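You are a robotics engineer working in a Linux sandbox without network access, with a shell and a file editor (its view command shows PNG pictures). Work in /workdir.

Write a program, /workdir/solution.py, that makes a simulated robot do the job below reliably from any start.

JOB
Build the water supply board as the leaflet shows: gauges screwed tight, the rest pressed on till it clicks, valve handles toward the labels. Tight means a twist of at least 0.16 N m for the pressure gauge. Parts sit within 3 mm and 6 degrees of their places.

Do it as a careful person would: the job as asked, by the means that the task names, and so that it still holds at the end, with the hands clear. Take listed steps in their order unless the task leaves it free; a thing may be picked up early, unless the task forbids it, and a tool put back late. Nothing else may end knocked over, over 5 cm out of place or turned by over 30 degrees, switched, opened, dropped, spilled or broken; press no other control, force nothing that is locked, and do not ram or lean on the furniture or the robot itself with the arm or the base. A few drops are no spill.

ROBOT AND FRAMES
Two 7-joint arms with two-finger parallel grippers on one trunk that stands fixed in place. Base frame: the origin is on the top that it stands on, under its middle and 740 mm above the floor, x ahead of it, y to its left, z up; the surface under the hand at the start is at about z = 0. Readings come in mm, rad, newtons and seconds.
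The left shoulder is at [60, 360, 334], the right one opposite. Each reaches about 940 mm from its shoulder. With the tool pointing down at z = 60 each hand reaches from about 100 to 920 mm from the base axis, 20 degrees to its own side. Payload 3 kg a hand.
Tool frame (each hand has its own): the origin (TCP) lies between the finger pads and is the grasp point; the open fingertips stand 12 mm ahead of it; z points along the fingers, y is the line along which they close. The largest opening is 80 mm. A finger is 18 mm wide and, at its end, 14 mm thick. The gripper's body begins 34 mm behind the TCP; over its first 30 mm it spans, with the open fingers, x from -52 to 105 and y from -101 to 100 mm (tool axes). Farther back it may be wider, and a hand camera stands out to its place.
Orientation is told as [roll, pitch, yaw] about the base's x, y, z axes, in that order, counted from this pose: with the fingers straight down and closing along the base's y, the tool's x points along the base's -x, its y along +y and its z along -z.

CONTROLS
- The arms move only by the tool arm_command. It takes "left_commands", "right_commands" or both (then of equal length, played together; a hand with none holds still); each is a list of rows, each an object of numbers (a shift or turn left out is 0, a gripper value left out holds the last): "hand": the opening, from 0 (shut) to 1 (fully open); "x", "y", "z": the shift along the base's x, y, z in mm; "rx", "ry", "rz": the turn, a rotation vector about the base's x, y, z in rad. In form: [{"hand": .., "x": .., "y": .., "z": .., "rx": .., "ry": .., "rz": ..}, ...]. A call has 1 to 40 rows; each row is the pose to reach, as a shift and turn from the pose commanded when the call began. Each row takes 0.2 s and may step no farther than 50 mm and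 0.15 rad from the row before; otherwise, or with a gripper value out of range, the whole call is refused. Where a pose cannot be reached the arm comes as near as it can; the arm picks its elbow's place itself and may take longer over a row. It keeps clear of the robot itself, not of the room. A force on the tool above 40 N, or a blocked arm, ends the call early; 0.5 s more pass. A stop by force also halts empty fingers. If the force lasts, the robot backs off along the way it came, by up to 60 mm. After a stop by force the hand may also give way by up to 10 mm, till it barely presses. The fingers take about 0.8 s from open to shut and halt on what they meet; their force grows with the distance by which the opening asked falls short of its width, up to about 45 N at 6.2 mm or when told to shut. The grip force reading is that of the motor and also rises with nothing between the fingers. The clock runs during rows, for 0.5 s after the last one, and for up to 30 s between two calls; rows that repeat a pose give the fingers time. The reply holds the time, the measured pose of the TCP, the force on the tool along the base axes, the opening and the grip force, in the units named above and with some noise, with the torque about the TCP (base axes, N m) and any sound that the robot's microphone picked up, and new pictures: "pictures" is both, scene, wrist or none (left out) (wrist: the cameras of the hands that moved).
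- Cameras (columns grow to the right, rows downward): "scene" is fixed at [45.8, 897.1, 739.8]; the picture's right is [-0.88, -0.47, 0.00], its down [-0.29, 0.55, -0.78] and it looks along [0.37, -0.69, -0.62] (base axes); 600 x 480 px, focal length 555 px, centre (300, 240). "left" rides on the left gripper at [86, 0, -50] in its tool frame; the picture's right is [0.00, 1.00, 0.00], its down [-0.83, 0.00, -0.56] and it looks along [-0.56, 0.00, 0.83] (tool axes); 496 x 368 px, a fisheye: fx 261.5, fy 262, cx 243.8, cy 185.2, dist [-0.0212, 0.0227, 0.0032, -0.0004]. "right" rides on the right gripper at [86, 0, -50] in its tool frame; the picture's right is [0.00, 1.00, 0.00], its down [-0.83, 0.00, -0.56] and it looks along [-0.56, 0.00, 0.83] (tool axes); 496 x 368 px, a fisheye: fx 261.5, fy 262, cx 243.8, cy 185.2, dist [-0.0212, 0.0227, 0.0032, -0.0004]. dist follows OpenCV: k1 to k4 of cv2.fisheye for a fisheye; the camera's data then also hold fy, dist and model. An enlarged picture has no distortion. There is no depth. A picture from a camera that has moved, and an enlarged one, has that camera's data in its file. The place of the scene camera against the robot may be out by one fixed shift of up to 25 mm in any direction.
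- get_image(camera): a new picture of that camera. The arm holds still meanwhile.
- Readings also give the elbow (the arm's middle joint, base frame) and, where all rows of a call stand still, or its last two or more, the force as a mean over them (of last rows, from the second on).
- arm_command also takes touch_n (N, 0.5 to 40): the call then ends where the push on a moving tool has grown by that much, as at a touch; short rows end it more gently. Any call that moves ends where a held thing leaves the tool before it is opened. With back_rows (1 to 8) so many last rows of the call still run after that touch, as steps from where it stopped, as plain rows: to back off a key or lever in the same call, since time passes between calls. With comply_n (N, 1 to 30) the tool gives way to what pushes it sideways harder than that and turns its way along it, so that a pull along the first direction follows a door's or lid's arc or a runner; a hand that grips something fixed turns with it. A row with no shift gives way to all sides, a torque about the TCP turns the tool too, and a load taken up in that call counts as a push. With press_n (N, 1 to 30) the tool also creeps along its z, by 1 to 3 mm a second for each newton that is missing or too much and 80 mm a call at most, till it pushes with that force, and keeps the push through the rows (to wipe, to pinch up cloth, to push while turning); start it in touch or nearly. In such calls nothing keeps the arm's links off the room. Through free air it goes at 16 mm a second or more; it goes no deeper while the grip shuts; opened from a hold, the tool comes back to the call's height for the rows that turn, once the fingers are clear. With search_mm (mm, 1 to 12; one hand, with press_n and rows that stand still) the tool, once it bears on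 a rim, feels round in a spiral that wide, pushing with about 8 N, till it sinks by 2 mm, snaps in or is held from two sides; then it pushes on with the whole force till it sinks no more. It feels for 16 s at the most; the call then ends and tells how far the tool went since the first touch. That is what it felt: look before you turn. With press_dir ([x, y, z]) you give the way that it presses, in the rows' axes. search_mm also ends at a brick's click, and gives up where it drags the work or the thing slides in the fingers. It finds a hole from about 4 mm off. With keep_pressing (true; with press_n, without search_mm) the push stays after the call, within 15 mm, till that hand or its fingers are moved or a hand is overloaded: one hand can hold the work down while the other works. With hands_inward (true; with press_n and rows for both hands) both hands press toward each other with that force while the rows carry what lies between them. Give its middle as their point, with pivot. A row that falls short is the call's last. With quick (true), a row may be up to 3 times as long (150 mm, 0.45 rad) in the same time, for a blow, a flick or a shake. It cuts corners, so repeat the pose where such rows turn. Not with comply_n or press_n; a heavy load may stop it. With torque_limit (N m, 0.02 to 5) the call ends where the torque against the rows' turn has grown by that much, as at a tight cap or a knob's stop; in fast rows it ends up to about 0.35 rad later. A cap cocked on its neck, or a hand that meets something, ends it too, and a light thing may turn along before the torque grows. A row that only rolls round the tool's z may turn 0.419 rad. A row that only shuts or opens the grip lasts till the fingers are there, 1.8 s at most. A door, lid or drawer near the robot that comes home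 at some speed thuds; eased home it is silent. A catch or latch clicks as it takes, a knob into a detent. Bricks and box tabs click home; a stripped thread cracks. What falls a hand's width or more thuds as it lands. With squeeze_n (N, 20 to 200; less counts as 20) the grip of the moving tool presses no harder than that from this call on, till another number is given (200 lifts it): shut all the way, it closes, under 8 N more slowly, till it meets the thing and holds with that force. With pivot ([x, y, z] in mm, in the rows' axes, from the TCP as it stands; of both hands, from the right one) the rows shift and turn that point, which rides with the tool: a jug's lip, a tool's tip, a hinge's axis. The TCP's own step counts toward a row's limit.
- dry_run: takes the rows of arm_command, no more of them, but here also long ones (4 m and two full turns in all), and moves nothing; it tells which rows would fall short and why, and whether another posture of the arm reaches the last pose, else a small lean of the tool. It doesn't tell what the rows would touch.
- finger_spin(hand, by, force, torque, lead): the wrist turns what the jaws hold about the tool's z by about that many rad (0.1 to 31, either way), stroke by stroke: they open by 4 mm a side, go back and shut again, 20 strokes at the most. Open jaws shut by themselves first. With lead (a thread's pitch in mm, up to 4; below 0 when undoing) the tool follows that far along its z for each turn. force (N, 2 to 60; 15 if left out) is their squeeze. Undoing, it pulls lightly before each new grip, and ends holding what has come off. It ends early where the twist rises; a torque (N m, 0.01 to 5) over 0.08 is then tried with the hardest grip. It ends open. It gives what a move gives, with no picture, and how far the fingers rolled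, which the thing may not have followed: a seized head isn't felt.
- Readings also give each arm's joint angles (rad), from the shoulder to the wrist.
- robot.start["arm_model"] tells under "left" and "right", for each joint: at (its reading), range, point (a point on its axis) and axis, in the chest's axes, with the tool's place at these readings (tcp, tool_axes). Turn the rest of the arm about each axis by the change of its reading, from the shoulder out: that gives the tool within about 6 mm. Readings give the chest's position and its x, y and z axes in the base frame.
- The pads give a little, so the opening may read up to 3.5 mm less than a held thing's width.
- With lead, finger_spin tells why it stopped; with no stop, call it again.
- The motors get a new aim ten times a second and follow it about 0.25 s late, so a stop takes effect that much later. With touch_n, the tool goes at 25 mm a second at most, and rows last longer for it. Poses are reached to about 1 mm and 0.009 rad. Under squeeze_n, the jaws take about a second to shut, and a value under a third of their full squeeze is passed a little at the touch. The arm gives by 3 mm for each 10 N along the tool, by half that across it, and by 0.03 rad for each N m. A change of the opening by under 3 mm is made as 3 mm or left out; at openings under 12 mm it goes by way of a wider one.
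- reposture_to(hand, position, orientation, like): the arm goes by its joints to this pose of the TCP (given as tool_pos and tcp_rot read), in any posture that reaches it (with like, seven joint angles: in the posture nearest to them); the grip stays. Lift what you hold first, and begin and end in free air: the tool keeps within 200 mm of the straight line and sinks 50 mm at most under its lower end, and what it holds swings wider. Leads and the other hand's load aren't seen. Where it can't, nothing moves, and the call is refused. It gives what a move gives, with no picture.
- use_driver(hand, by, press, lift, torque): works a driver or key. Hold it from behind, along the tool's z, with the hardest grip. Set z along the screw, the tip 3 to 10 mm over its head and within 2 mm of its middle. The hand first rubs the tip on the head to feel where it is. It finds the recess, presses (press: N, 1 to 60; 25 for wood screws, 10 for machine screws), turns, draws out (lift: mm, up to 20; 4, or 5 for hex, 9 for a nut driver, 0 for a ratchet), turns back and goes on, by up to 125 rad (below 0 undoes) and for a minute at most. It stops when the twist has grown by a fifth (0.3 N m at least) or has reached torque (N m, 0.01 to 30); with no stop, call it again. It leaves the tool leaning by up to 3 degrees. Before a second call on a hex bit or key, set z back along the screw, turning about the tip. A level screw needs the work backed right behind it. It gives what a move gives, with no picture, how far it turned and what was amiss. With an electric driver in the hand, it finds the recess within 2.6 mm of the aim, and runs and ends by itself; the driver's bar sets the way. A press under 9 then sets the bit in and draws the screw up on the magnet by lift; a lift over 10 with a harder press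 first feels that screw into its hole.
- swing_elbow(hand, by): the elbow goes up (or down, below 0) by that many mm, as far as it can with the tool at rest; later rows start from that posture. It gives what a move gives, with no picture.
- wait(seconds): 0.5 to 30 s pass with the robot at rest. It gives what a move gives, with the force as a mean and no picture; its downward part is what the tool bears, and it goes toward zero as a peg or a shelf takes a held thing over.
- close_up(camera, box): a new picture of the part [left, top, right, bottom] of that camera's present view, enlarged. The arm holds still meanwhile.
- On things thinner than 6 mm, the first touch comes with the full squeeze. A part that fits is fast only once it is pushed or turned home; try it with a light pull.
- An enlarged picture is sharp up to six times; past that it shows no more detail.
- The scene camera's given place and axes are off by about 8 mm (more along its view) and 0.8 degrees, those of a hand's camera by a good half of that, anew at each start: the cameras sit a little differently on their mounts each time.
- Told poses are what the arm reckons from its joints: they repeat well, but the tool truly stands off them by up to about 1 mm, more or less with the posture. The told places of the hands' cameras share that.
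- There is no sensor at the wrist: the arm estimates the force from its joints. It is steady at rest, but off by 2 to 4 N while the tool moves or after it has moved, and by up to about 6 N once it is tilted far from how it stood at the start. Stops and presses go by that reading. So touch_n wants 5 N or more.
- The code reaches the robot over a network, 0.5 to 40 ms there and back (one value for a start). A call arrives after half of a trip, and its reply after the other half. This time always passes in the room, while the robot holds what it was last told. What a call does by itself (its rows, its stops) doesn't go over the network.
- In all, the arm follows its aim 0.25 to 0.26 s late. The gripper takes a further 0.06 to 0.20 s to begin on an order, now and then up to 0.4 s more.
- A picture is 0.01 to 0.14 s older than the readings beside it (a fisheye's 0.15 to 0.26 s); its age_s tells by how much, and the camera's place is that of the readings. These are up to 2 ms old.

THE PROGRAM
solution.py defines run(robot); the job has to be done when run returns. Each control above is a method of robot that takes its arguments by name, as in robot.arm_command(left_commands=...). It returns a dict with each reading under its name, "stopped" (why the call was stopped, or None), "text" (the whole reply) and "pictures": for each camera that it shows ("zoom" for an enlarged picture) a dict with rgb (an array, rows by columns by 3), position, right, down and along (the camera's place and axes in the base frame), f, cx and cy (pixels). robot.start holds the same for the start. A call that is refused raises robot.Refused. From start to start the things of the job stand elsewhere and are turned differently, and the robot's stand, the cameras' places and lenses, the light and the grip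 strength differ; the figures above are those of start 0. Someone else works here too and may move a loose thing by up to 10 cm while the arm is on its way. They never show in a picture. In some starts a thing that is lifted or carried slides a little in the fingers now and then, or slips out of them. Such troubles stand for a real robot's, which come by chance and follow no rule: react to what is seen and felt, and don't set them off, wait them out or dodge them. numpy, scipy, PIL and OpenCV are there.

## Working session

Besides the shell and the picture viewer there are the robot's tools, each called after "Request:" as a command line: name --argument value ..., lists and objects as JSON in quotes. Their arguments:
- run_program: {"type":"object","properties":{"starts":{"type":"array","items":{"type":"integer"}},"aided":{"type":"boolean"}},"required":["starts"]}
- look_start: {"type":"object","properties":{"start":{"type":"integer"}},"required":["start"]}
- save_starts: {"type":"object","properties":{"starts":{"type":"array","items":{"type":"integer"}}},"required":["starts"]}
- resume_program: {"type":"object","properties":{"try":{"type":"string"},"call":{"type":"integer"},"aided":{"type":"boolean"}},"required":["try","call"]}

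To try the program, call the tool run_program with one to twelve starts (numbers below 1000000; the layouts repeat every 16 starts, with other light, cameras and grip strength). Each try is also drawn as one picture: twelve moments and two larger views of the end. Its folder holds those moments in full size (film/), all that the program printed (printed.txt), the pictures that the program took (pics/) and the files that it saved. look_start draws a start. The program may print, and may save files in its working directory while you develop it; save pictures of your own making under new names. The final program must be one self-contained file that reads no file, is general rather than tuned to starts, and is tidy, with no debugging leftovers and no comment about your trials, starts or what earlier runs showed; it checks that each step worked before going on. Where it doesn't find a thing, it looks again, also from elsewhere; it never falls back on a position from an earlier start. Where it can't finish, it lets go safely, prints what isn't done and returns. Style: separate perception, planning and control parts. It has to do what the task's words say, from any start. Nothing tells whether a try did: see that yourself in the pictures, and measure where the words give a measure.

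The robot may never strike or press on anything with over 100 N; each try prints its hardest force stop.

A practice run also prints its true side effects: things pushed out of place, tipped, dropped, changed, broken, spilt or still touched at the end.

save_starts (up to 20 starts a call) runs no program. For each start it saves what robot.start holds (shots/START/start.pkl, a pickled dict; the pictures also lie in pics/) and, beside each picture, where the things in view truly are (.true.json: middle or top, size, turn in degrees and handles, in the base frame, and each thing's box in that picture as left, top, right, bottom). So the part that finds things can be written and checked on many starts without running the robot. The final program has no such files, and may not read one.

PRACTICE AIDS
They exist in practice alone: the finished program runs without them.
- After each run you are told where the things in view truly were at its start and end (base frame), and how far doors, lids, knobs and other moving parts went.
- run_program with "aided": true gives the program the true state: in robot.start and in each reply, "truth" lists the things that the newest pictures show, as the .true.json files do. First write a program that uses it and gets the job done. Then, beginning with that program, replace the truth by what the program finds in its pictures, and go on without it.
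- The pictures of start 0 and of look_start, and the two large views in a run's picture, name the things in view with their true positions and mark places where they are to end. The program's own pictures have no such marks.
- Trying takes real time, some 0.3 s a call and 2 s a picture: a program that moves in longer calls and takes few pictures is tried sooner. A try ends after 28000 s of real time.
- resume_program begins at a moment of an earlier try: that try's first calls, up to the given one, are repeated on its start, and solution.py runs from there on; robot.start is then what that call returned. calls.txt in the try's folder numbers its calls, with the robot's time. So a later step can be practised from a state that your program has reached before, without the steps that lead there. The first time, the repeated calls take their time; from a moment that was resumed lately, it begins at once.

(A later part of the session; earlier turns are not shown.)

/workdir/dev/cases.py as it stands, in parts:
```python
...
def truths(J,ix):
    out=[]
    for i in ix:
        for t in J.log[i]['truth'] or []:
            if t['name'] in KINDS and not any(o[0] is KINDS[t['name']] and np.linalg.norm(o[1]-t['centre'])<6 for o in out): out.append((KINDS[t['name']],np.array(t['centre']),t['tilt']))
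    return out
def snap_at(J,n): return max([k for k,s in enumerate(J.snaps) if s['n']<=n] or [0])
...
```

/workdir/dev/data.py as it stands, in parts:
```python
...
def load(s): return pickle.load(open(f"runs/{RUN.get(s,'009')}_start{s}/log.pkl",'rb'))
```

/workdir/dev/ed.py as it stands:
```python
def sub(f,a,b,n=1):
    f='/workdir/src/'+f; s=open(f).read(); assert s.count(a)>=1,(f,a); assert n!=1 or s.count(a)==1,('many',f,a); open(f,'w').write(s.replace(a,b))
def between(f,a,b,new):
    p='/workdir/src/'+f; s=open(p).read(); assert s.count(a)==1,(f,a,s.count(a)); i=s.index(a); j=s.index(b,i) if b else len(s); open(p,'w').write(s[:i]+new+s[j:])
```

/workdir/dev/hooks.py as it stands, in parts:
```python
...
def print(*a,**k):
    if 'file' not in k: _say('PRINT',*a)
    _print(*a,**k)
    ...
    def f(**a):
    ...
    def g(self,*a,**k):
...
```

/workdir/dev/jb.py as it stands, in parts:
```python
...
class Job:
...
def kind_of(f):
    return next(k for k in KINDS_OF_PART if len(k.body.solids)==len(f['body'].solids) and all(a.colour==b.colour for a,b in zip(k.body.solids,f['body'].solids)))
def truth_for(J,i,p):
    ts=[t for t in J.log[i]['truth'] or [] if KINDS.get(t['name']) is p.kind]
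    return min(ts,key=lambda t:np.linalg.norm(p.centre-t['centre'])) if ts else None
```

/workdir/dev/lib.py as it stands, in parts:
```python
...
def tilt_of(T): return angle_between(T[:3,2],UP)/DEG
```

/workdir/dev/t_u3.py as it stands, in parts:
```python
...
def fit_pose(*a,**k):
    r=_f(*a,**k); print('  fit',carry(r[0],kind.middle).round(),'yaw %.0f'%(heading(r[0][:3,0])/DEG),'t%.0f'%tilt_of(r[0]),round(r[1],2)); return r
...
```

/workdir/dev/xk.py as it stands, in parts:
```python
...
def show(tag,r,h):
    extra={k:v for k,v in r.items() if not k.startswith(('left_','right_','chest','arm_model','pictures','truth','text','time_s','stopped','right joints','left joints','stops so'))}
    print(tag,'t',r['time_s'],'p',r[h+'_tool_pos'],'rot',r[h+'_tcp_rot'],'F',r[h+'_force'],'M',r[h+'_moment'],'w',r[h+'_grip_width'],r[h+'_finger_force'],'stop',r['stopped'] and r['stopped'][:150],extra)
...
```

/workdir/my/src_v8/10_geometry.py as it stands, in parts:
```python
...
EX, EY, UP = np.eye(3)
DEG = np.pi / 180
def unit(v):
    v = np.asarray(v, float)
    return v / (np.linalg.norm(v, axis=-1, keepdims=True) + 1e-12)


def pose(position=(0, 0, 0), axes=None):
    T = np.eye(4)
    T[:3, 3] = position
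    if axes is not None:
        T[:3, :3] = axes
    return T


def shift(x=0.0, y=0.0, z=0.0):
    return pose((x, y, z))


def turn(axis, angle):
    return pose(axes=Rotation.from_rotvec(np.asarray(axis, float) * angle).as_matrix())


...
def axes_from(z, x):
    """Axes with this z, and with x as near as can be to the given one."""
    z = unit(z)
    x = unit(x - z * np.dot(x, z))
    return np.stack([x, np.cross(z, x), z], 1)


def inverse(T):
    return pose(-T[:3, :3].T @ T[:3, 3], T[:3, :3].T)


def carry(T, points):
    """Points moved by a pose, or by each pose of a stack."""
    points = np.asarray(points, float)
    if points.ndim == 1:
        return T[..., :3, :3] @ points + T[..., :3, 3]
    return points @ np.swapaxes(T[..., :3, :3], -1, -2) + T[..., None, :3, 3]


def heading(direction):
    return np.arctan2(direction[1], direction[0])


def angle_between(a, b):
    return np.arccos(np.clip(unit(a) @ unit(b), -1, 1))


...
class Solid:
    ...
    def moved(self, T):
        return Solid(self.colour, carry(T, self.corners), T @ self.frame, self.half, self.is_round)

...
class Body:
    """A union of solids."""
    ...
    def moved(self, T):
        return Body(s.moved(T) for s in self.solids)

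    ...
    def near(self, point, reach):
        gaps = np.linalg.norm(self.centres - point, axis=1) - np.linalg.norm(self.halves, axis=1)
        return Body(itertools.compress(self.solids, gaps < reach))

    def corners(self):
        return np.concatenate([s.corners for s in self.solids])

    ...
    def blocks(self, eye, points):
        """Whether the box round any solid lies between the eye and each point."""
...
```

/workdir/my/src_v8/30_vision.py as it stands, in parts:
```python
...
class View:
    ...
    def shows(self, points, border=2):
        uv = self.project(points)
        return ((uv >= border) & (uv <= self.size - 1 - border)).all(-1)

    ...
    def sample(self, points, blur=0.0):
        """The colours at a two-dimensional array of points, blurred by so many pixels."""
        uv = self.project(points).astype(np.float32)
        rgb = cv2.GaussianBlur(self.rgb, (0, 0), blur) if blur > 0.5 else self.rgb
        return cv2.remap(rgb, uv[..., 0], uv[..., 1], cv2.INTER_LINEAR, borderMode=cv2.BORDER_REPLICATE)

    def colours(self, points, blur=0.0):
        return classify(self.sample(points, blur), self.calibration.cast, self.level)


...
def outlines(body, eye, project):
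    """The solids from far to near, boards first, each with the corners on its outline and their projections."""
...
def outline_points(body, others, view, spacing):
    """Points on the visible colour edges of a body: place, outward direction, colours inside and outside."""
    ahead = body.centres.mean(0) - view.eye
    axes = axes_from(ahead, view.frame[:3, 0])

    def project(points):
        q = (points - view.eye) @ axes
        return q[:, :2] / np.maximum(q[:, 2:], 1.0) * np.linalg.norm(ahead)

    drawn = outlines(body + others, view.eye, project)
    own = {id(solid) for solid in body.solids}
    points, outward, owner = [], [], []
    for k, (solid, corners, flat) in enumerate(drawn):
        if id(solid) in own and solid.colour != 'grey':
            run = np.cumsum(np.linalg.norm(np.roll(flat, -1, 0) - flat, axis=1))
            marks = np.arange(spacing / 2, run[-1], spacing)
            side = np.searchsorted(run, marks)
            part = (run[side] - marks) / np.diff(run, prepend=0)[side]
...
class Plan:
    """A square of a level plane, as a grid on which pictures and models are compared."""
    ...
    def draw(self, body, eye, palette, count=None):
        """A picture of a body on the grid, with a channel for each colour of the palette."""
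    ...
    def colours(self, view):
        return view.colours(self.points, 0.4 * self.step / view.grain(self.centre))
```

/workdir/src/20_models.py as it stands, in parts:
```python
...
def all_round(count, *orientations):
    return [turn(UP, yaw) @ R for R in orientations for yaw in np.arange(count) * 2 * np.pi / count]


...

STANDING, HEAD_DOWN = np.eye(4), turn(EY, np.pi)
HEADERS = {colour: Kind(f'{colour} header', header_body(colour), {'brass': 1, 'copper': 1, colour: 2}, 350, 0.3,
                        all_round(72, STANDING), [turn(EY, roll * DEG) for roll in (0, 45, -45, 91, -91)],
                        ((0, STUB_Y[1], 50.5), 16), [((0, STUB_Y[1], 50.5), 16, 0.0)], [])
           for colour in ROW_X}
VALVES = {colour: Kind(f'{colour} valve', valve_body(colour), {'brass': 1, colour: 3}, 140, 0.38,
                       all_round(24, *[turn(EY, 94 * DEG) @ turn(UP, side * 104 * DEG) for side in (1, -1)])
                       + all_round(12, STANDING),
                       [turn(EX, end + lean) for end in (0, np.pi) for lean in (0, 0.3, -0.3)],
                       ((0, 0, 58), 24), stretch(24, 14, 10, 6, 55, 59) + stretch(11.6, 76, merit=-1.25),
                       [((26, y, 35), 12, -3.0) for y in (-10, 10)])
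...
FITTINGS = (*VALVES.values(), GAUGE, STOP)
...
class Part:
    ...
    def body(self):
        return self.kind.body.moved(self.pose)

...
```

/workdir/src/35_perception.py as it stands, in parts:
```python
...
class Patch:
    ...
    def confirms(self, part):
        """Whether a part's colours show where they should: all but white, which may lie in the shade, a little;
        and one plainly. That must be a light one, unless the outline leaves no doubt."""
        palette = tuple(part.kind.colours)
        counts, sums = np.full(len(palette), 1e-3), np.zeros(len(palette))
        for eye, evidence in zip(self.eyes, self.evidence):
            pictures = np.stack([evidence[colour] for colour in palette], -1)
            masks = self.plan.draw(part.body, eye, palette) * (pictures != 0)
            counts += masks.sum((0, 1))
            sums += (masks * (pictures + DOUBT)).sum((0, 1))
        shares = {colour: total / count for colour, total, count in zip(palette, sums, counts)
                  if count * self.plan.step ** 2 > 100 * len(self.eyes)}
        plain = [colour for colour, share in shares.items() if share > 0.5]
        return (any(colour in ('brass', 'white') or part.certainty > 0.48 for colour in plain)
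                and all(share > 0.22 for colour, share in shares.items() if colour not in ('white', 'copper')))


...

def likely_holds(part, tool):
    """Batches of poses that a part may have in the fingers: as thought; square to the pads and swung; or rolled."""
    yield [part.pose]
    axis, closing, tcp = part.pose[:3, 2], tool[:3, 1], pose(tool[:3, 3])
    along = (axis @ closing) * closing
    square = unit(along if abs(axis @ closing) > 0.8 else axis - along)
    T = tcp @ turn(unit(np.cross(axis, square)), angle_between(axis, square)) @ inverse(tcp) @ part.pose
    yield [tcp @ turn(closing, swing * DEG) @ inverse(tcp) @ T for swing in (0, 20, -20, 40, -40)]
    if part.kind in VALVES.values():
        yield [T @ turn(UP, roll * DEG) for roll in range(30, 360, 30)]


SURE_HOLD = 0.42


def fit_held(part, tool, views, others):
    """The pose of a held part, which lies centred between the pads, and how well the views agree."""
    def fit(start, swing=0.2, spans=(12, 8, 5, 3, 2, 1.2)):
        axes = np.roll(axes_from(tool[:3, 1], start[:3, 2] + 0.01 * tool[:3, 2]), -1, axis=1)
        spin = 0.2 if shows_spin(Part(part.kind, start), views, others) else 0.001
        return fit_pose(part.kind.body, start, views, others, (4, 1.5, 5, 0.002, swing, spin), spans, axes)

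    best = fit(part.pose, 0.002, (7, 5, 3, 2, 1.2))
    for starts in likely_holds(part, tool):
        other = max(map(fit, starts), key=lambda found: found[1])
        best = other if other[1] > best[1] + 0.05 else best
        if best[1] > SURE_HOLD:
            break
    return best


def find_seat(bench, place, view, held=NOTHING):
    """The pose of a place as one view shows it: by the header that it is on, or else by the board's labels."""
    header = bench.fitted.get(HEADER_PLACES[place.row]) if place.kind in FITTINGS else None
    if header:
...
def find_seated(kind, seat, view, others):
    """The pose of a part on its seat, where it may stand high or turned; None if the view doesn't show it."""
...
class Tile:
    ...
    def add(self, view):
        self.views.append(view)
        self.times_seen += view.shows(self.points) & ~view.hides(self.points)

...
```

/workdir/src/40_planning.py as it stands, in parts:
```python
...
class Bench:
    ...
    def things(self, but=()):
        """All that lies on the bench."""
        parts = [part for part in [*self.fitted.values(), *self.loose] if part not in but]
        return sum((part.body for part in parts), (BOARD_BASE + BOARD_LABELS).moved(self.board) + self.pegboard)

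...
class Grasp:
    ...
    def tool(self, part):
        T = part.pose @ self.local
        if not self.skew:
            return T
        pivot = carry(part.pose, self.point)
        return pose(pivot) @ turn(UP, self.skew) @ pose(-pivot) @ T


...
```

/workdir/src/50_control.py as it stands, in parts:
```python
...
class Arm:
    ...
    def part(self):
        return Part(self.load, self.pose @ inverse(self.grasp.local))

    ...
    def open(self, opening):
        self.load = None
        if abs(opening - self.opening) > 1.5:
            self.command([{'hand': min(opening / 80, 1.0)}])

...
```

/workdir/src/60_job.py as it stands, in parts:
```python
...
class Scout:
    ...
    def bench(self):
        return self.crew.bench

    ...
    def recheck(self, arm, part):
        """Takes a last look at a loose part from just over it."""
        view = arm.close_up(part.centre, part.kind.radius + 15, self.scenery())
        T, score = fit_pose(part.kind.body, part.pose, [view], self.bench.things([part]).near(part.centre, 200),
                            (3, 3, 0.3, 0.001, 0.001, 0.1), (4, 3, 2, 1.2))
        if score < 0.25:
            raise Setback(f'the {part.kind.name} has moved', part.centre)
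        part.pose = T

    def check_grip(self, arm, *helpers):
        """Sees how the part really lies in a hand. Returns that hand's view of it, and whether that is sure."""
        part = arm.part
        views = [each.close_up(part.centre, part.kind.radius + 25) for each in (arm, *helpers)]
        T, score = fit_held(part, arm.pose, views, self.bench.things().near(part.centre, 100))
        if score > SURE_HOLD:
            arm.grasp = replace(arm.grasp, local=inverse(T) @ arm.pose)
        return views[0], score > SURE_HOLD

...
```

```bash
cd /workdir; export OMP_NUM_THREADS=1 OPENBLAS_NUM_THREADS=1; python - <<'E'
exec(open('/workdir/dev/ed.py').read())
# valve rests
sub('20_models.py',"""                       all_round(24, *[turn(EY, 94 * DEG) @ turn(UP, side * 104 * DEG) for side in (1, -1)])
                       + all_round(12, STANDING),
""","""                       all_round(24, *VALVE_ON_SIDE, *VALVE_ON_HANDLE) + all_round(12, STANDING),
""")
sub('20_models.py',"""STANDING, HEAD_DOWN = np.eye(4), turn(EY, np.pi)
""","""STANDING, HEAD_DOWN = np.eye(4), turn(EY, np.pi)
VALVE_ON_SIDE = [turn(EY, 94 * DEG) @ turn(UP, side * 104 * DEG) for side in (1, -1)]
VALVE_ON_HANDLE = [turn(EY, tilt * DEG) for tilt in (122, 58)]
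""")
# header confirmation
sub('35_perception.py',"""        return (any(colour in ('brass', 'white') or part.certainty > 0.48 for colour in plain)
""","""        is_certain = part.certainty > (0.48 if part.kind in FITTINGS else 0.4)
        return (any(colour in ('brass', 'white') or is_certain for colour in plain)
""")
# backdrop
sub('10_geometry.py',"""    def corners(self):
""","""    def in_line(self, eye, point, reach):
        \"\"\"The solids that the eye sees within reach of a point: before, beside or behind it.\"\"\"
        rays, sight = self.centres - eye, point - eye
        sizes = np.arcsin((np.linalg.norm(self.halves, axis=1) / np.linalg.norm(rays, axis=1)).clip(0, 1))
        apart = np.arccos((unit(rays) @ unit(sight)).clip(-1, 1)) - sizes
        return Body(itertools.compress(self.solids, apart < np.arctan(reach / np.linalg.norm(sight))))

    def corners(self):
""")
between('35_perception.py','def likely_holds','SURE_HOLD = ','''def find_spin(part, views, others):
    """The pose of a valve, turned about its axis to where the colour of its handle shows best."""
    colour, spins = part.kind.body.solids[-1].colour, np.arange(-180, 180, 2) * DEG
    scores, plan = -4 * np.abs(spins), Plan((0, 0, 0), 42, 0.6)
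    for view in views:
        hub = carry(part.pose, (0, 0, 35))
        facing = pose(hub, axes_from(view.eye - hub, view.frame[:3, 0]))
        points, back = carry(facing, plan.points), inverse(facing)
        eye, scene = carry(back, view.eye), others.in_line(view.eye, hub, 60)
        evidence = (view.colours(points, 0.6)[colour] - 0.5) * view.shows(points)
        evidence[(evidence < 0) & (view.cover + scene).blocks(view.eye, points)] = 0
        evidence[cv2.dilate(plan.draw(scene.moved(back), eye, (colour,)), np.ones((7, 7), np.uint8)) > 0] = 0
        for k, spin in enumerate(spins):
            drawn = plan.draw(part.kind.body.moved(back @ part.pose @ turn(UP, spin)), eye, (colour,))[..., 0]
            scores[k] += (drawn * evidence).sum() * plan.step ** 2
    return part.pose @ turn(UP, spins[scores.argmax()])


def likely_holds(part, tool):
    """Batches of poses that a part may have in the fingers: as thought; or square to the pads and swung."""
    yield [part.pose]
    axis, closing, tcp = part.pose[:3, 2], tool[:3, 1], pose(tool[:3, 3])
    along = (axis @ closing) * closing
    square = unit(along if abs(axis @ closing) > 0.8 else axis - along)
    T = tcp @ turn(unit(np.cross(axis, square)), angle_between(axis, square)) @ inverse(tcp) @ part.pose
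    yield [tcp @ turn(closing, swing * DEG) @ inverse(tcp) @ T for swing in (0, 20, -20, 40, -40)]


''')
E
cat > dev/t_u4.py <<'E'
# spin scan against the truth on all valve inspections
import sys; exec(open('/workdir/dev/cases.py').read())
for run in sys.argv[1:]:
    J=Job(run); out=[]; seen=set()
    for k,f0 in enumerate(J.fits):
        if f0['who'] not in('inspect','held') or len(f0['body'])!=8 or f0['views'][0][0] in seen: continue
        seen.add(f0['views'][0][0]); f=J.fit(k); kind=kind_of(f); i=f['views'][0].index
        group=[g for g in J.fits if g['who']==f0['who'] and g['views'][0][0]==i]
        T=max(group,key=lambda g:g['score'])['T1']; p=Part(kind,T); t=truth_for(J,i,p)
        if t is None or t['tilt']>4 or np.linalg.norm(p.centre-t['centre'])>12: continue
        b=J.bench(snap_at(J,J.log[i]['n'])); others=f['others'] if f0['who']=='inspect' else b.things([q for q in b.loose if q.kind is kind])
        t0=time.time(); T2=find_spin(p,f['views'],others); dt=time.time()-t0
        err=lambda T:(heading(T[:3,0])/DEG+90-t['yaw']+180)%360-180
        out.append('%s%d:%.0f/%.0f'%(f0['who'][0],k,err(T),err(T2)))
    print(run,'%.1fs'%dt,' '.join(out),flush=True)
E
python dev/t_u4.py 034_start65 032_start34 034_start58 034_start62 033_start55 033_start40
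```

```text
034_start65 0.1s h72:-3/-3 h74:-3/-3 i77:-5/-1 i84:-1/-1 h92:-1/3 i95:0/2 i102:1/1 h111:1/-1 h113:1/1 h115:1/1 i118:-0/-2 i125:0/-2 h133:1/1 i136:1/1 i143:1/1 h151:0/0 h153:1/3 i156:1/3 i163:1/3 i170:2/2 i177:1/1 i184:-0/2 i206:-1/1 i213:-0/-0
032_start34 0.1s h70:1/3 i73:0/0 i80:0/0 h88:0/0 h90:-0/-0 i93:1/1 i100:0/0 h109:-59/-27 h111:-62/-36 h113:-56/-32 i116:-45/1 i123:-30/2 i130:1/1 i137:0/0 i144:0/0 h152:0/0 h154:-0/-0 i157:-0/-0 i164:0/0 h172:-3/-1 h174:-2/-0 i177:-0/-0 i184:-1/-1 i191:-1/-1
034_start58 0.1s h77:0/0 i80:1/1 i87:1/-1 h95:-0/-2 i98:0/-2 i105:0/0 h114:-0/4 i117:-4/4 i124:2/4 i131:-0/4 i138:1/3 h150:0/-2 i153:-0/-0 i160:-0/-0 h168:-1/1 i171:-1/-1 i178:-1/1 i185:1/-1 i192:-1/-1 i199:-0/2 i221:-2/-2 i228:1/1
034_start62 0.1s h68:1/1 i71:-0/-2 i78:0/-2 h86:1/1 h88:3/3 i91:-1/1 i98:-1/3 i105:-1/1 h116:3/-1 i119:-0/-2 i126:0/-2 h134:2/2 i137:-1/-1 i144:-0/-2 h152:1/1 i155:1/1 i162:1/1 i169:1/1 i176:1/1 i183:-1/-1 i205:-1/1 i212:-0/-0
033_start55 0.1s h70:1/1 i73:1/1 i80:1/1 h88:-0/2 h90:-0/2 i93:0/0 i100:1/1 h111:2/2 h113:3/3 i116:0/2 i123:-0/-0 i130:0/2 h140:-2/0 i143:-0/2 i150:-0/2 h160:1/1 i163:1/1 i170:1/1
033_start40 0.1s h82:-1/1 i85:1/3 i92:1/3 i99:2/2 h107:0/-2 i110:-0/2 i117:-0/-0 h125:1/1 i128:-1/1 i135:-1/3 i142:-1/1 h150:2/2 i153:1/1 i160:1/-1 h168:1/1 i171:1/1 i178:1/-1
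```

```bash
cd /workdir; export OMP_NUM_THREADS=1 OPENBLAS_NUM_THREADS=1; python - <<'E'
exec(open('/workdir/dev/ed.py').read())
between('35_perception.py','def find_seated','class Tile','''def find_seated(kind, seat, view, others):
    """The pose of a part on its seat, where it may stand high or turned; None if the view doesn't show it."""
    def fit(start, spin, spans):
        return fit_pose(kind.body, start, [view], others, (0.4, 0.4, 5, 1e-4, 1e-4, spin), spans)

    low, high = (fit(shift(z=height) @ seat, 1e-4 if kind in FITTINGS else 0.2, (8, 5, 3, 2, 1.2))
                 for height in (0, 10))
    T, score = high if high[1] > low[1] + 0.02 else low
    if kind in VALVES.values():
        T, score = fit(find_spin(Part(kind, T), [view], others), 0.2, (3, 2, 2, 1.2))
    return T if score > 0.24 else None


''')
E
cat > dev/t_u5.py <<'E'
# find_seated against the truth on all valve inspections
import sys; exec(open('/workdir/dev/cases.py').read())
E=[]
for run in sys.argv[1:]:
    J=Job(run); out=[]; seen=set()
    for k,f0 in enumerate(J.fits):
        if f0['who']!='inspect' or len(f0['body'])!=8 or f0['views'][0][0] in seen: continue
        seen.add(f0['views'][0][0]); f=J.fit(k); kind=kind_of(f); i=f['views'][0].index
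        group=[g for g in J.fits if g['who']==f0['who'] and g['views'][0][0]==i]
        T=max(group,key=lambda g:g['score'])['T1']; p=Part(kind,T); t=truth_for(J,i,p)
        if t is None or t['tilt']>4 or np.linalg.norm(p.centre-t['centre'])>12: continue
        T2=find_seated(kind,f['T'],f['views'][0],f['others'])
        err=lambda T:99 if T is None else (heading(T[:3,0])/DEG+90-t['yaw']+180)%360-180
        v=f['views'][0]; side=heading(carry(inverse(T),v.eye))/DEG
        E.append((err(T),err(T2),side))
        if max(abs(err(T)),abs(err(T2)))>1.7: out.append('%d:%.1f/%.1f(%.0f,%.0f)'%(k,err(T),err(T2),side,np.linalg.norm(v.eye-p.centre)))
    print(run,' '.join(out),flush=True)
E=np.array(E); print(len(E),np.percentile(np.abs(E[:,:2]),(50,90,99),axis=0))
E
(python dev/t_u5.py $(ls runs | grep 034_) > my/a.txt 2>&1 &  python dev/t_u5.py $(ls runs | grep 033_) 032_start34 > my/b.txt 2>&1; wait); cat my/a.txt my/b.txt
```

```text
034_start58 117:-4.1/0.4(-146,142) 138:1.1/1.9(-151,143) 221:-1.8/-0.8(-67,415)
034_start59 172:1.8/1.6(39,401) 179:-1.8/-1.8(-75,424)
034_start60 179:1.7/1.5(36,412) 186:-2.2/-2.2(-74,440) 215:-2.0/-1.9(-63,420)
034_start61 
034_start62 
034_start63 
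034_start64 140:1.2/2.5(42,419) 169:-2.0/-1.1(-66,426)
034_start65 77:-5.1/-0.6(-165,151) 170:1.8/1.4(-8,399)
034_start66 159:1.2/1.9(31,420)
034_start67 
034_start68 153:2.9/3.8(37,411) 160:-1.6/-1.8(-76,434)
034_start70 158:2.0/3.2(38,416) 165:-1.5/-1.7(-74,437)
186 [[0.65 0.67]
 [1.43 1.34]
 [3.06 2.58]]
033_start40 99:1.9/1.5(-153,154)
033_start46 159:1.7/1.4(62,138)
033_start48 
033_start49 
033_start50 
033_start51 
033_start52 
033_start53 
033_start54 
033_start55 
033_start56 
033_start57 
032_start34 116:-44.7/0.9(-142,149) 123:-30.2/1.1(-157,149)
143 [[ 0.71  0.69]
 [ 1.28  1.21]
 [18.35  1.43]]
```

```bash
cd /workdir; export OMP_NUM_THREADS=1 OPENBLAS_NUM_THREADS=1; python - <<'E'
exec(open('/workdir/dev/ed.py').read())
sub('30_vision.py',"""    ahead = body.centres.mean(0) - view.eye
    axes = axes_from(ahead, view.frame[:3, 0])
""","""    middle = body.centres.mean(0)
    ahead, size = middle - view.eye, np.linalg.norm(body.corners() - middle, axis=1).max()
    axes = axes_from(ahead, view.frame[:3, 0])
""")
sub('30_vision.py',"outlines(body + others, view.eye, project)","outlines(body + others.in_line(view.eye, middle, 1.5 * size), view.eye, project)")
sub('35_perception.py',"""        if best[1] > SURE_HOLD:
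            break
    return best
""","""        if best[1] > SURE_HOLD:
            break
    if part.kind in VALVES.values():
        spun = find_spin(Part(part.kind, best[0]), views, others)
        if angle_between(spun[:3, 0], best[0][:3, 0]) > 7 * DEG:
            best = fit(spun, spans=(3, 2, 1.2))
    return best
""")
sub('60_job.py',"fit_held(part, arm.pose, views, self.bench.things().near(part.centre, 100))","fit_held(part, arm.pose, views, self.bench.things())")
sub('60_job.py',"self.bench.things([part]).near(part.centre, 200)","self.bench.things([part])",2)
sub('35_perception.py',"(4, 1.5, 5, 0.002, swing, spin)","(4, CENTRED, 5, 0.002, swing, spin)")
sub('35_perception.py',"SURE_HOLD = 0.42\n","SURE_HOLD = 0.42\nCENTRED = 1.5\n")
E
cat > dev/t_u6.py <<'E'
# fit_held against the truth
import sys; exec(open('/workdir/dev/cases.py').read())
R=[]
for run in sys.argv[2:]:
    J=Job(run)
    for k,f0 in enumerate(J.fits):
        if f0['who']!='held': continue
        f=J.fit(k); kind=kind_of(f); i=f['views'][0].index; p=Part(kind,f['T1']); t=truth_for(J,i,p)
        if t is None or np.linalg.norm(p.centre-t['centre'])>25: continue
        b=J.bench(snap_at(J,J.log[i]['n'])); tr=truths(J,[v.index for v in f['views']])
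        b.loose=[q for q in b.loose if q.kind is not kind or any(kk is kind and np.linalg.norm(q.centre-c)<8 for kk,c,_ in tr)]
        def res(T,s): return [*(f['tool'][:3,:3].T@(Part(kind,T).centre-t['centre'])),tilt_of(T)-t['tilt'],s]
        row=[res(f['T1'],f['score'])]
        for CENTRED in (1.5,0.4):
            row.append(res(*fit_held(Part(kind,f['T']),f['tool'],f['views'],b.things())))
        R.append((run,k,kind.name,len(f['views']),row))
pickle.dump(R,open('/workdir/my/R%s.pkl'%sys.argv[1],'wb'))
E
(timeout 570 python dev/t_u6.py a $(ls runs | grep 034_) > my/a.txt 2>&1 &  timeout 570 python dev/t_u6.py b $(ls runs | grep 033_) 032_start34 > my/b.txt 2>&1; wait); cat my/a.txt my/b.txt; cat > dev/t_u7.py <<'E'
import pickle,numpy as np
np.set_printoptions(precision=1,suppress=True,linewidth=200)
R=pickle.load(open('/workdir/my/Ra.pkl','rb'))+pickle.load(open('/workdir/my/Rb.pkl','rb'))
A=np.array([r[4] for r in R]); e=np.linalg.norm(A[...,:3],axis=-1); print(len(R))
print('err pct',np.percentile(e,(50,90,97,99),axis=0).T.round(2).tolist()); print('y err',np.percentile(np.abs(A[...,1]),(50,90,99),axis=0).T.round(2).tolist()); print('score',np.percentile(A[...,4],(1,10,50),axis=0).T.round(2).tolist())
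for r,x,a in zip(R,e,A):
    if x.max()>3.8 or a[:,4].min()<0.46: print(*r[:4],x,a[:,3],a[:,4].round(2).tolist())
E
python dev/t_u7.py
```

```text
665
err pct [[0.97, 2.15, 4.07, 7.18], [0.96, 2.19, 4.33, 6.62], [0.94, 2.17, 4.33, 6.84]]
y err [[0.31, 0.83, 1.47], [0.33, 0.84, 1.66], [0.31, 0.81, 1.55]]
score [[0.5, 0.63, 0.79], [0.5, 0.64, 0.8], [0.48, 0.63, 0.8]]
034_start58 56 end stop 1 [3.  7.3 4.4] [-4.4  1.  -0.9] [0.76, 0.56, 0.72]
034_start59 85 blue valve 1 [3.4 4.  4. ] [0.4 1.  0.7] [0.88, 0.93, 0.93]
034_start59 112 blue valve 1 [3.8 4.2 2.2] [0.3 0.3 0.3] [0.61, 0.62, 0.65]
034_start62 86 blue valve 1 [4.4 4.4 4.3] [0. 0. 0.] [0.7, 0.7, 0.7]
034_start62 88 blue valve 1 [4.8 5.  5. ] [0.1 0.  0. ] [0.75, 0.75, 0.74]
034_start62 114 blue valve 1 [1.5 4.1 4.3] [-0.2  0.3 -0.2] [0.81, 0.83, 0.81]
034_start62 115 blue valve 2 [1.6 4.1 4.1] [0.6 0.7 0.7] [0.78, 0.78, 0.78]
034_start63 40 end stop 1 [4.  4.3 4. ] [14.3 14.  15. ] [0.81, 0.77, 0.89]
034_start63 42 end stop 1 [9.4 1.1 1.1] [-0.9 -0.9 -0.9] [0.65, 0.96, 0.96]
034_start63 44 end stop 1 [12.7  6.1  5.9] [-0.6 -0.6 -0.6] [0.61, 0.92, 0.92]
034_start64 36 end stop 1 [5.7 5.7 5.9] [-4.7 -4.7 -3.4] [0.7, 0.7, 0.82]
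034_start66 50 end stop 1 [3.6 3.6 3.1] [0.2 0.2 0.2] [0.5, 0.5, 0.41]
034_start67 22 end stop 1 [ 4.9  5.  18.8] [ 0.2  0.2 12.2] [0.44, 0.43, 0.42]
034_start67 23 end stop 1 [18.  17.7 17.4] [11.5 11.5 11.4] [0.49, 0.5, 0.49]
034_start68 41 end stop 1 [2.3 4.  4. ] [ 4.2 12.5 12.7] [0.63, 0.72, 0.7]
034_start68 97 blue valve 1 [1.  4.  4.1] [ 0.2 -0.1 -0.1] [0.9, 0.95, 0.95]
034_start70 40 end stop 1 [4.  4.  3.9] [12.7 12.7 -1.8] [0.47, 0.47, 0.43]
034_start70 61 blue valve 1 [3.6 3.9 1.6] [0.1 0.7 0.6] [0.79, 0.85, 0.84]
033_start40 60 end stop 1 [4.5 3.2 3.2] [-0.9 -0.9 -0.9] [0.85, 0.89, 0.89]
033_start40 62 end stop 1 [5.4 4.  4. ] [-1. -1. -1.] [0.85, 0.89, 0.9]
033_start46 102 blue valve 1 [6.9 6.9 6.6] [-8.2 -8.2 -7.9] [0.66, 0.66, 0.66]
033_start49 1 blue valve 1 [2.2 6.6 6.8] [-0.9 -2.4 -2.8] [0.65, 0.67, 0.69]
033_start49 104 blue valve 1 [ 0.4 14.2 14.3] [0.3 0.2 0.4] [0.66, 0.66, 0.66]
033_start50 152 red valve 1 [1.8 4.3 4.2] [0.1 0.1 0.1] [0.81, 0.9, 0.89]
033_start51 23 end stop 1 [3.8 3.9 4.4] [0.1 0.1 0.1] [0.6, 0.6, 0.56]
033_start51 24 end stop 1 [4.5 4.6 4.6] [0.1 0.1 0.1] [0.6, 0.59, 0.58]
033_start53 62 blue valve 1 [ 1.2 10.4 10.4] [-0.7 -0.6 -0.6] [0.88, 0.86, 0.86]
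033_start53 145 red valve 1 [2.7 4.1 4.2] [0.3 0.3 0.3] [0.81, 0.9, 0.9]
033_start53 147 red valve 1 [2.6 3.7 3.9] [-0.7 -0.8 -0.8] [0.79, 0.92, 0.91]
033_start54 51 end stop 1 [2.6 2.6 3.9] [0.1 0.1 0.1] [0.95, 0.95, 0.85]
033_start55 39 end stop 1 [4.4 3.8 3.5] [0.1 0.1 0.1] [0.5, 0.49, 0.49]
033_start55 54 end stop 1 [4.4 2.9 3. ] [-0.9 -0.9 -0.9] [0.77, 0.85, 0.81]
033_start55 111 blue valve 1 [5.9 6.2 6. ] [-0.7 -0.7 -0.7] [0.8, 0.8, 0.8]
033_start55 113 blue valve 1 [6.9 6.9 6.9] [-0.7 -0.7 -0.7] [0.81, 0.81, 0.81]
033_start56 1 red valve 1 [3.1 6.6 6.9] [ 8.7 16.4 15.9] [0.47, 0.39, 0.39]
033_start56 42 end stop 1 [4.  4.4 4. ] [11.  10.3 10. ] [0.85, 0.77, 0.76]
032_start34 23 end stop 1 [0.6 0.6 5. ] [-0. -0. -0.] [0.52, 0.52, 0.47]
032_start34 107 blue valve 1 [ 6.4  0.8 12.9] [3.6 0.8 0.1] [0.73, 0.92, 0.32]
032_start34 108 blue valve 2 [7.8 0.5 0.5] [-0.1  0.1  0.1] [0.68, 0.85, 0.86]
032_start34 109 blue valve 1 [7.7 3.4 4. ] [-0.9  0.7  1.3] [0.74, 0.89, 0.93]
032_start34 111 blue valve 1 [8.  4.4 4. ] [-0.6  1.4  1.4] [0.77, 0.89, 0.91]
032_start34 113 blue valve 1 [7.6 5.2 5.3] [1.6 1.7 1.8] [0.81, 0.9, 0.9]
032_start34 172 red valve 1 [4.  4.7 4.7] [0.2 0.2 0.2] [0.82, 0.92, 0.92]
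032_start34 174 red valve 1 [2.9 4.3 4.4] [-0.6 -0.6 -0.6] [0.8, 0.9, 0.91]
```

```bash
cd /workdir; export OMP_NUM_THREADS=1 OPENBLAS_NUM_THREADS=1; cat > dev/t_u8.py <<'E'
import sys; exec(open('/workdir/dev/cases.py').read())
ims=[]
for spec in sys.argv[1:]:
    run,k=spec.split(','); k=int(k); J=Job(run); f=J.fit(k); kind=kind_of(f); i=f['views'][0].index
    b=J.bench(snap_at(J,J.log[i]['n'])); tr=truths(J,[v.index for v in f['views']])
    b.loose=[q for q in b.loose if q.kind is not kind or any(kk is kind and np.linalg.norm(q.centre-c)<8 for kk,c,_ in tr)]
    T,s=fit_held(Part(kind,f['T']),f['tool'],f['views'],b.things()); print(spec,s,'spin change %.0f'%(angle_between(T[:3,0],f['T1'][:3,0])/DEG))
    ims.append(J.show(k,380,T,60)[0])
rows=[np.hstack(ims[i:i+4]+[0*ims[0]]*(4-len(ims[i:i+4]))) for i in range(0,len(ims),4)]
cv2.imwrite('/workdir/my/o.png',np.vstack(rows)[...,::-1])
E
python dev/t_u8.py 033_start49,104 033_start53,62 033_start49,1 034_start62,114 034_start68,97 033_start55,113 033_start50,152 033_start46,102
```

```text
033_start49,104 0.662040978646483 spin change 132
033_start53,62 0.8593138798071394 spin change 83
033_start49,1 0.6716136203794519 spin change 16
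034_start62,114 0.8272979840061119 spin change 25
034_start68,97 0.9545425250342774 spin change 23
033_start55,113 0.8054397246062351 spin change 0
033_start50,152 0.898176499886145 spin change 0
033_start46,102 0.6598889369384853 spin change 0
```

View /workdir/my/o.png

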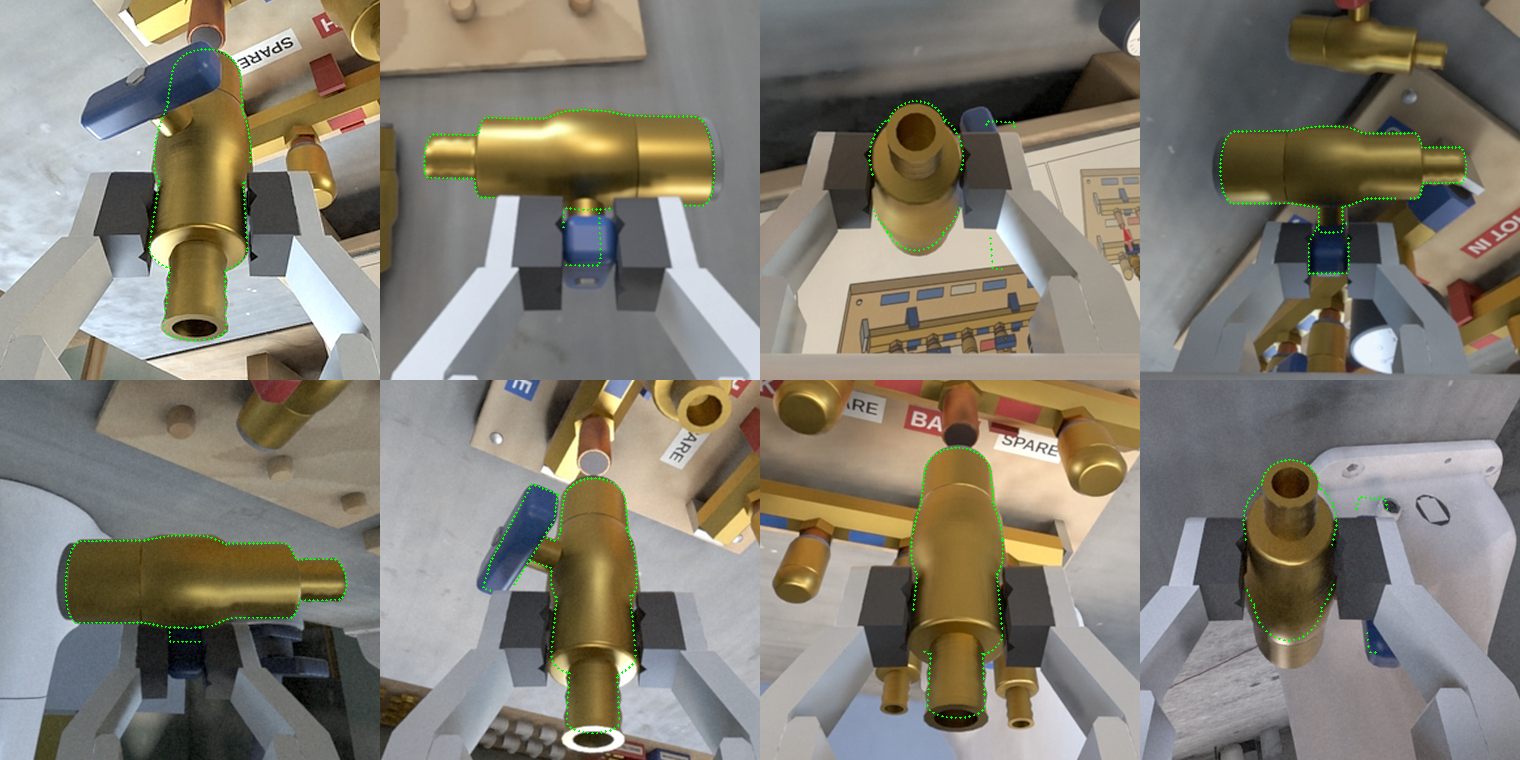

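```bash
cd /workdir; export OMP_NUM_THREADS=1 OPENBLAS_NUM_THREADS=1; cat > dev/t_u9.py <<'E'
import sys; exec(open('/workdir/dev/cases.py').read())
ims=[]
for spec in sys.argv[1:]:
    run,k=spec.split(','); k=int(k); J=Job(run); f=J.fit(k); kind=kind_of(f); v=f['views'][0]; i=v.index
    b=J.bench(snap_at(J,J.log[i]['n'])); colour=kind.body.solids[-1].colour; T=f['T1']
    plan=Plan((0,0,0),42,0.6); hub=carry(T,(0,0,35)); facing=pose(hub,axes_from(v.eye-hub,v.frame[:3,0])); P=carry(facing,plan.points); back=inverse(facing); eye=carry(back,v.eye)
    scene=b.things().in_line(v.eye,hub,60)
    g=lambda a:np.repeat((255*a).clip(0,255).astype(np.uint8)[...,None],3,-1)
    ims.append(np.vstack([v.sample(P),g(v.colours(P,.6)[colour]),g(1.*(v.cover+scene).blocks(v.eye,P)),g(1.*plan.draw(scene.moved(back),eye,(colour,))[...,0]),g(1.*plan.draw(kind.body.moved(back@T),eye,(colour,))[...,0])]))
cv2.imwrite('/workdir/my/o.png',cv2.resize(np.hstack(ims)[...,::-1],None,fx=1.3,fy=1.3))
E
python dev/t_u9.py 033_start49,104 033_start53,62 033_start49,1 034_start62,114 034_start68,97 033_start55,113 033_start46,102
```

```text
(no output)
```

View /workdir/my/o.png

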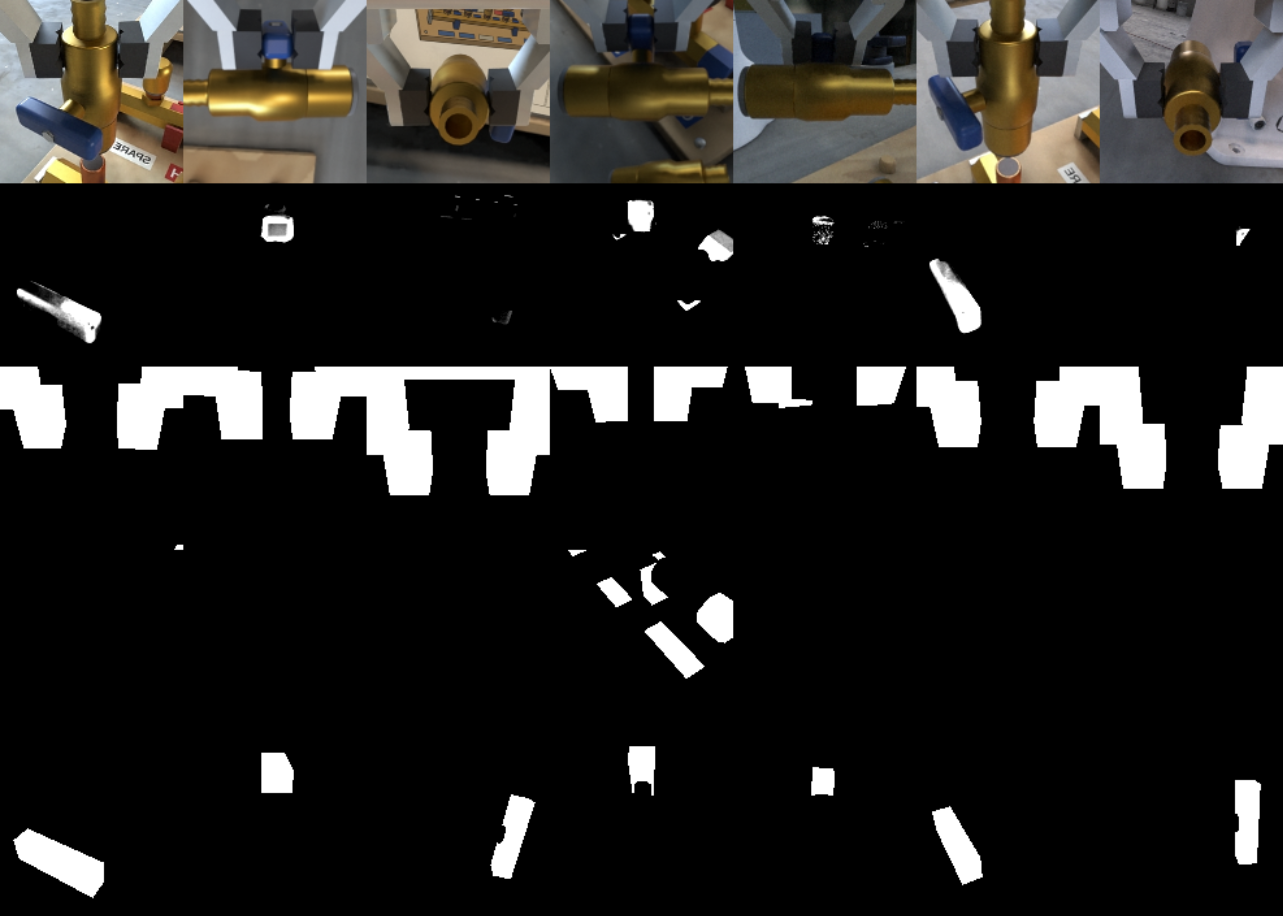

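```bash
cd /workdir; export OMP_NUM_THREADS=1 OPENBLAS_NUM_THREADS=1; python - <<'E'
exec(open('/workdir/dev/ed.py').read())
sub('35_perception.py',"(view.colours(points, 0.6)[colour] - 0.5)","(view.colours(points, 0.6)[colour] - 0.2)")
sub('35_perception.py',"""        spun = find_spin(Part(part.kind, best[0]), views, others)
        if angle_between(spun[:3, 0], best[0][:3, 0]) > 7 * DEG:
            best = fit(spun, spans=(3, 2, 1.2))
""","""        other = fit(find_spin(Part(part.kind, best[0]), views, others), spans=(3, 2, 1.2))
        best = other if other[1] > best[1] + 0.08 else best
""")
sub('35_perception.py',"(4, CENTRED, 5, 0.002, swing, spin)","(4, 1.5, 5, 0.002, swing, spin)")
sub('35_perception.py',"SURE_HOLD = 0.42\nCENTRED = 1.5\n","SURE_HOLD = 0.42\n")
E
sed -i 's/for CENTRED in (1.5,0.4):/for CENTRED in (1.5,):/' dev/t_u6.py
(timeout 570 python dev/t_u6.py a $(ls runs | grep 034_) > my/a.txt 2>&1 &  timeout 570 python dev/t_u6.py b $(ls runs | grep 033_) 032_start34 > my/b.txt 2>&1; wait); cat my/a.txt my/b.txt; python dev/t_u7.py
(python dev/t_u5.py $(ls runs | grep 034_) > my/a.txt 2>&1 &  python dev/t_u5.py $(ls runs | grep 033_) 032_start34 > my/b.txt 2>&1; wait); cat my/a.txt my/b.txt | grep -v "^03..start.. *$"
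```

```text
665
err pct [[0.97, 2.15, 4.07, 7.18], [0.96, 2.1, 4.29, 6.11]]
y err [[0.31, 0.83, 1.47], [0.32, 0.82, 1.49]]
score [[0.5, 0.63, 0.79], [0.5, 0.64, 0.8]]
034_start58 56 end stop 1 [3.  7.3] [-4.4  1. ] [0.76, 0.56]
034_start59 112 blue valve 1 [3.8 4.2] [0.3 0.3] [0.61, 0.62]
034_start62 86 blue valve 1 [4.4 4.4] [0. 0.] [0.7, 0.7]
034_start62 88 blue valve 1 [4.8 5. ] [0.1 0. ] [0.75, 0.75]
034_start63 40 end stop 1 [4.  4.3] [14.3 14. ] [0.81, 0.77]
034_start63 42 end stop 1 [9.4 1.1] [-0.9 -0.9] [0.65, 0.96]
034_start63 44 end stop 1 [12.7  6.1] [-0.6 -0.6] [0.61, 0.92]
034_start64 36 end stop 1 [5.7 5.7] [-4.7 -4.7] [0.7, 0.7]
034_start67 22 end stop 1 [4.9 5. ] [0.2 0.2] [0.44, 0.43]
034_start67 23 end stop 1 [18.  17.7] [11.5 11.5] [0.49, 0.5]
034_start68 41 end stop 1 [2.3 4. ] [ 4.2 12.5] [0.63, 0.72]
034_start70 40 end stop 1 [4. 4.] [12.7 12.7] [0.47, 0.47]
033_start40 1 red valve 1 [2.5 6.8] [-0.1  2.8] [0.54, 0.69]
033_start40 60 end stop 1 [4.5 3.2] [-0.9 -0.9] [0.85, 0.89]
033_start40 62 end stop 1 [5.4 4. ] [-1. -1.] [0.85, 0.89]
033_start46 102 blue valve 1 [6.9 6.9] [-8.2 -8.2] [0.66, 0.66]
033_start50 152 red valve 1 [1.8 4.3] [0.1 0.1] [0.81, 0.9]
033_start51 23 end stop 1 [3.8 3.9] [0.1 0.1] [0.6, 0.6]
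033_start51 24 end stop 1 [4.5 4.6] [0.1 0.1] [0.6, 0.59]
033_start53 145 red valve 1 [2.7 4.1] [0.3 0.3] [0.81, 0.9]
033_start55 39 end stop 1 [4.4 3.8] [0.1 0.1] [0.5, 0.49]
033_start55 54 end stop 1 [4.4 2.9] [-0.9 -0.9] [0.77, 0.85]
033_start55 111 blue valve 1 [5.9 6.2] [-0.7 -0.7] [0.8, 0.8]
033_start55 113 blue valve 1 [6.9 6.9] [-0.7 -0.7] [0.81, 0.81]
033_start56 1 red valve 1 [3.1 6.6] [ 8.7 16.4] [0.47, 0.39]
033_start56 42 end stop 1 [4.  4.4] [11.  10.3] [0.85, 0.77]
032_start34 107 blue valve 1 [6.4 0.8] [3.6 0.8] [0.73, 0.92]
032_start34 108 blue valve 2 [7.8 0.5] [-0.1  0. ] [0.68, 0.86]
032_start34 109 blue valve 1 [7.7 4.7] [-0.9  1.1] [0.74, 0.89]
032_start34 111 blue valve 1 [8.  4.4] [-0.6  1.4] [0.77, 0.89]
032_start34 113 blue valve 1 [7.6 5.2] [1.6 1.7] [0.81, 0.9]
032_start34 172 red valve 1 [4.  4.7] [0.2 0.2] [0.82, 0.92]
032_start34 174 red valve 1 [2.9 4.3] [-0.6 -0.6] [0.8, 0.9]
034_start58 117:-4.1/0.2(-146,142) 221:-1.8/-0.9(-67,415)
034_start59 172:1.8/1.6(39,401) 179:-1.8/-1.8(-75,424)
034_start60 179:1.7/1.5(36,412) 186:-2.2/-2.2(-74,440) 215:-2.0/-1.9(-63,420)
034_start64 140:1.2/2.5(42,419) 169:-2.0/-1.1(-66,426)
034_start65 77:-5.1/-0.6(-165,151) 170:1.8/1.4(-8,399)
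034_start66 159:1.2/1.9(31,420)
034_start68 153:2.9/3.8(37,411) 160:-1.6/-1.8(-76,434)
034_start70 158:2.0/3.2(38,416) 165:-1.5/-1.7(-74,437)
186 [[0.65 0.66]
 [1.43 1.31]
 [3.06 2.58]]
033_start40 99:1.9/1.5(-153,154)
033_start46 159:1.7/1.4(62,138)
032_start34 116:-44.7/0.9(-142,149) 123:-30.2/1.1(-157,149)
143 [[ 0.71  0.67]
 [ 1.28  1.21]
 [18.35  1.43]]
```

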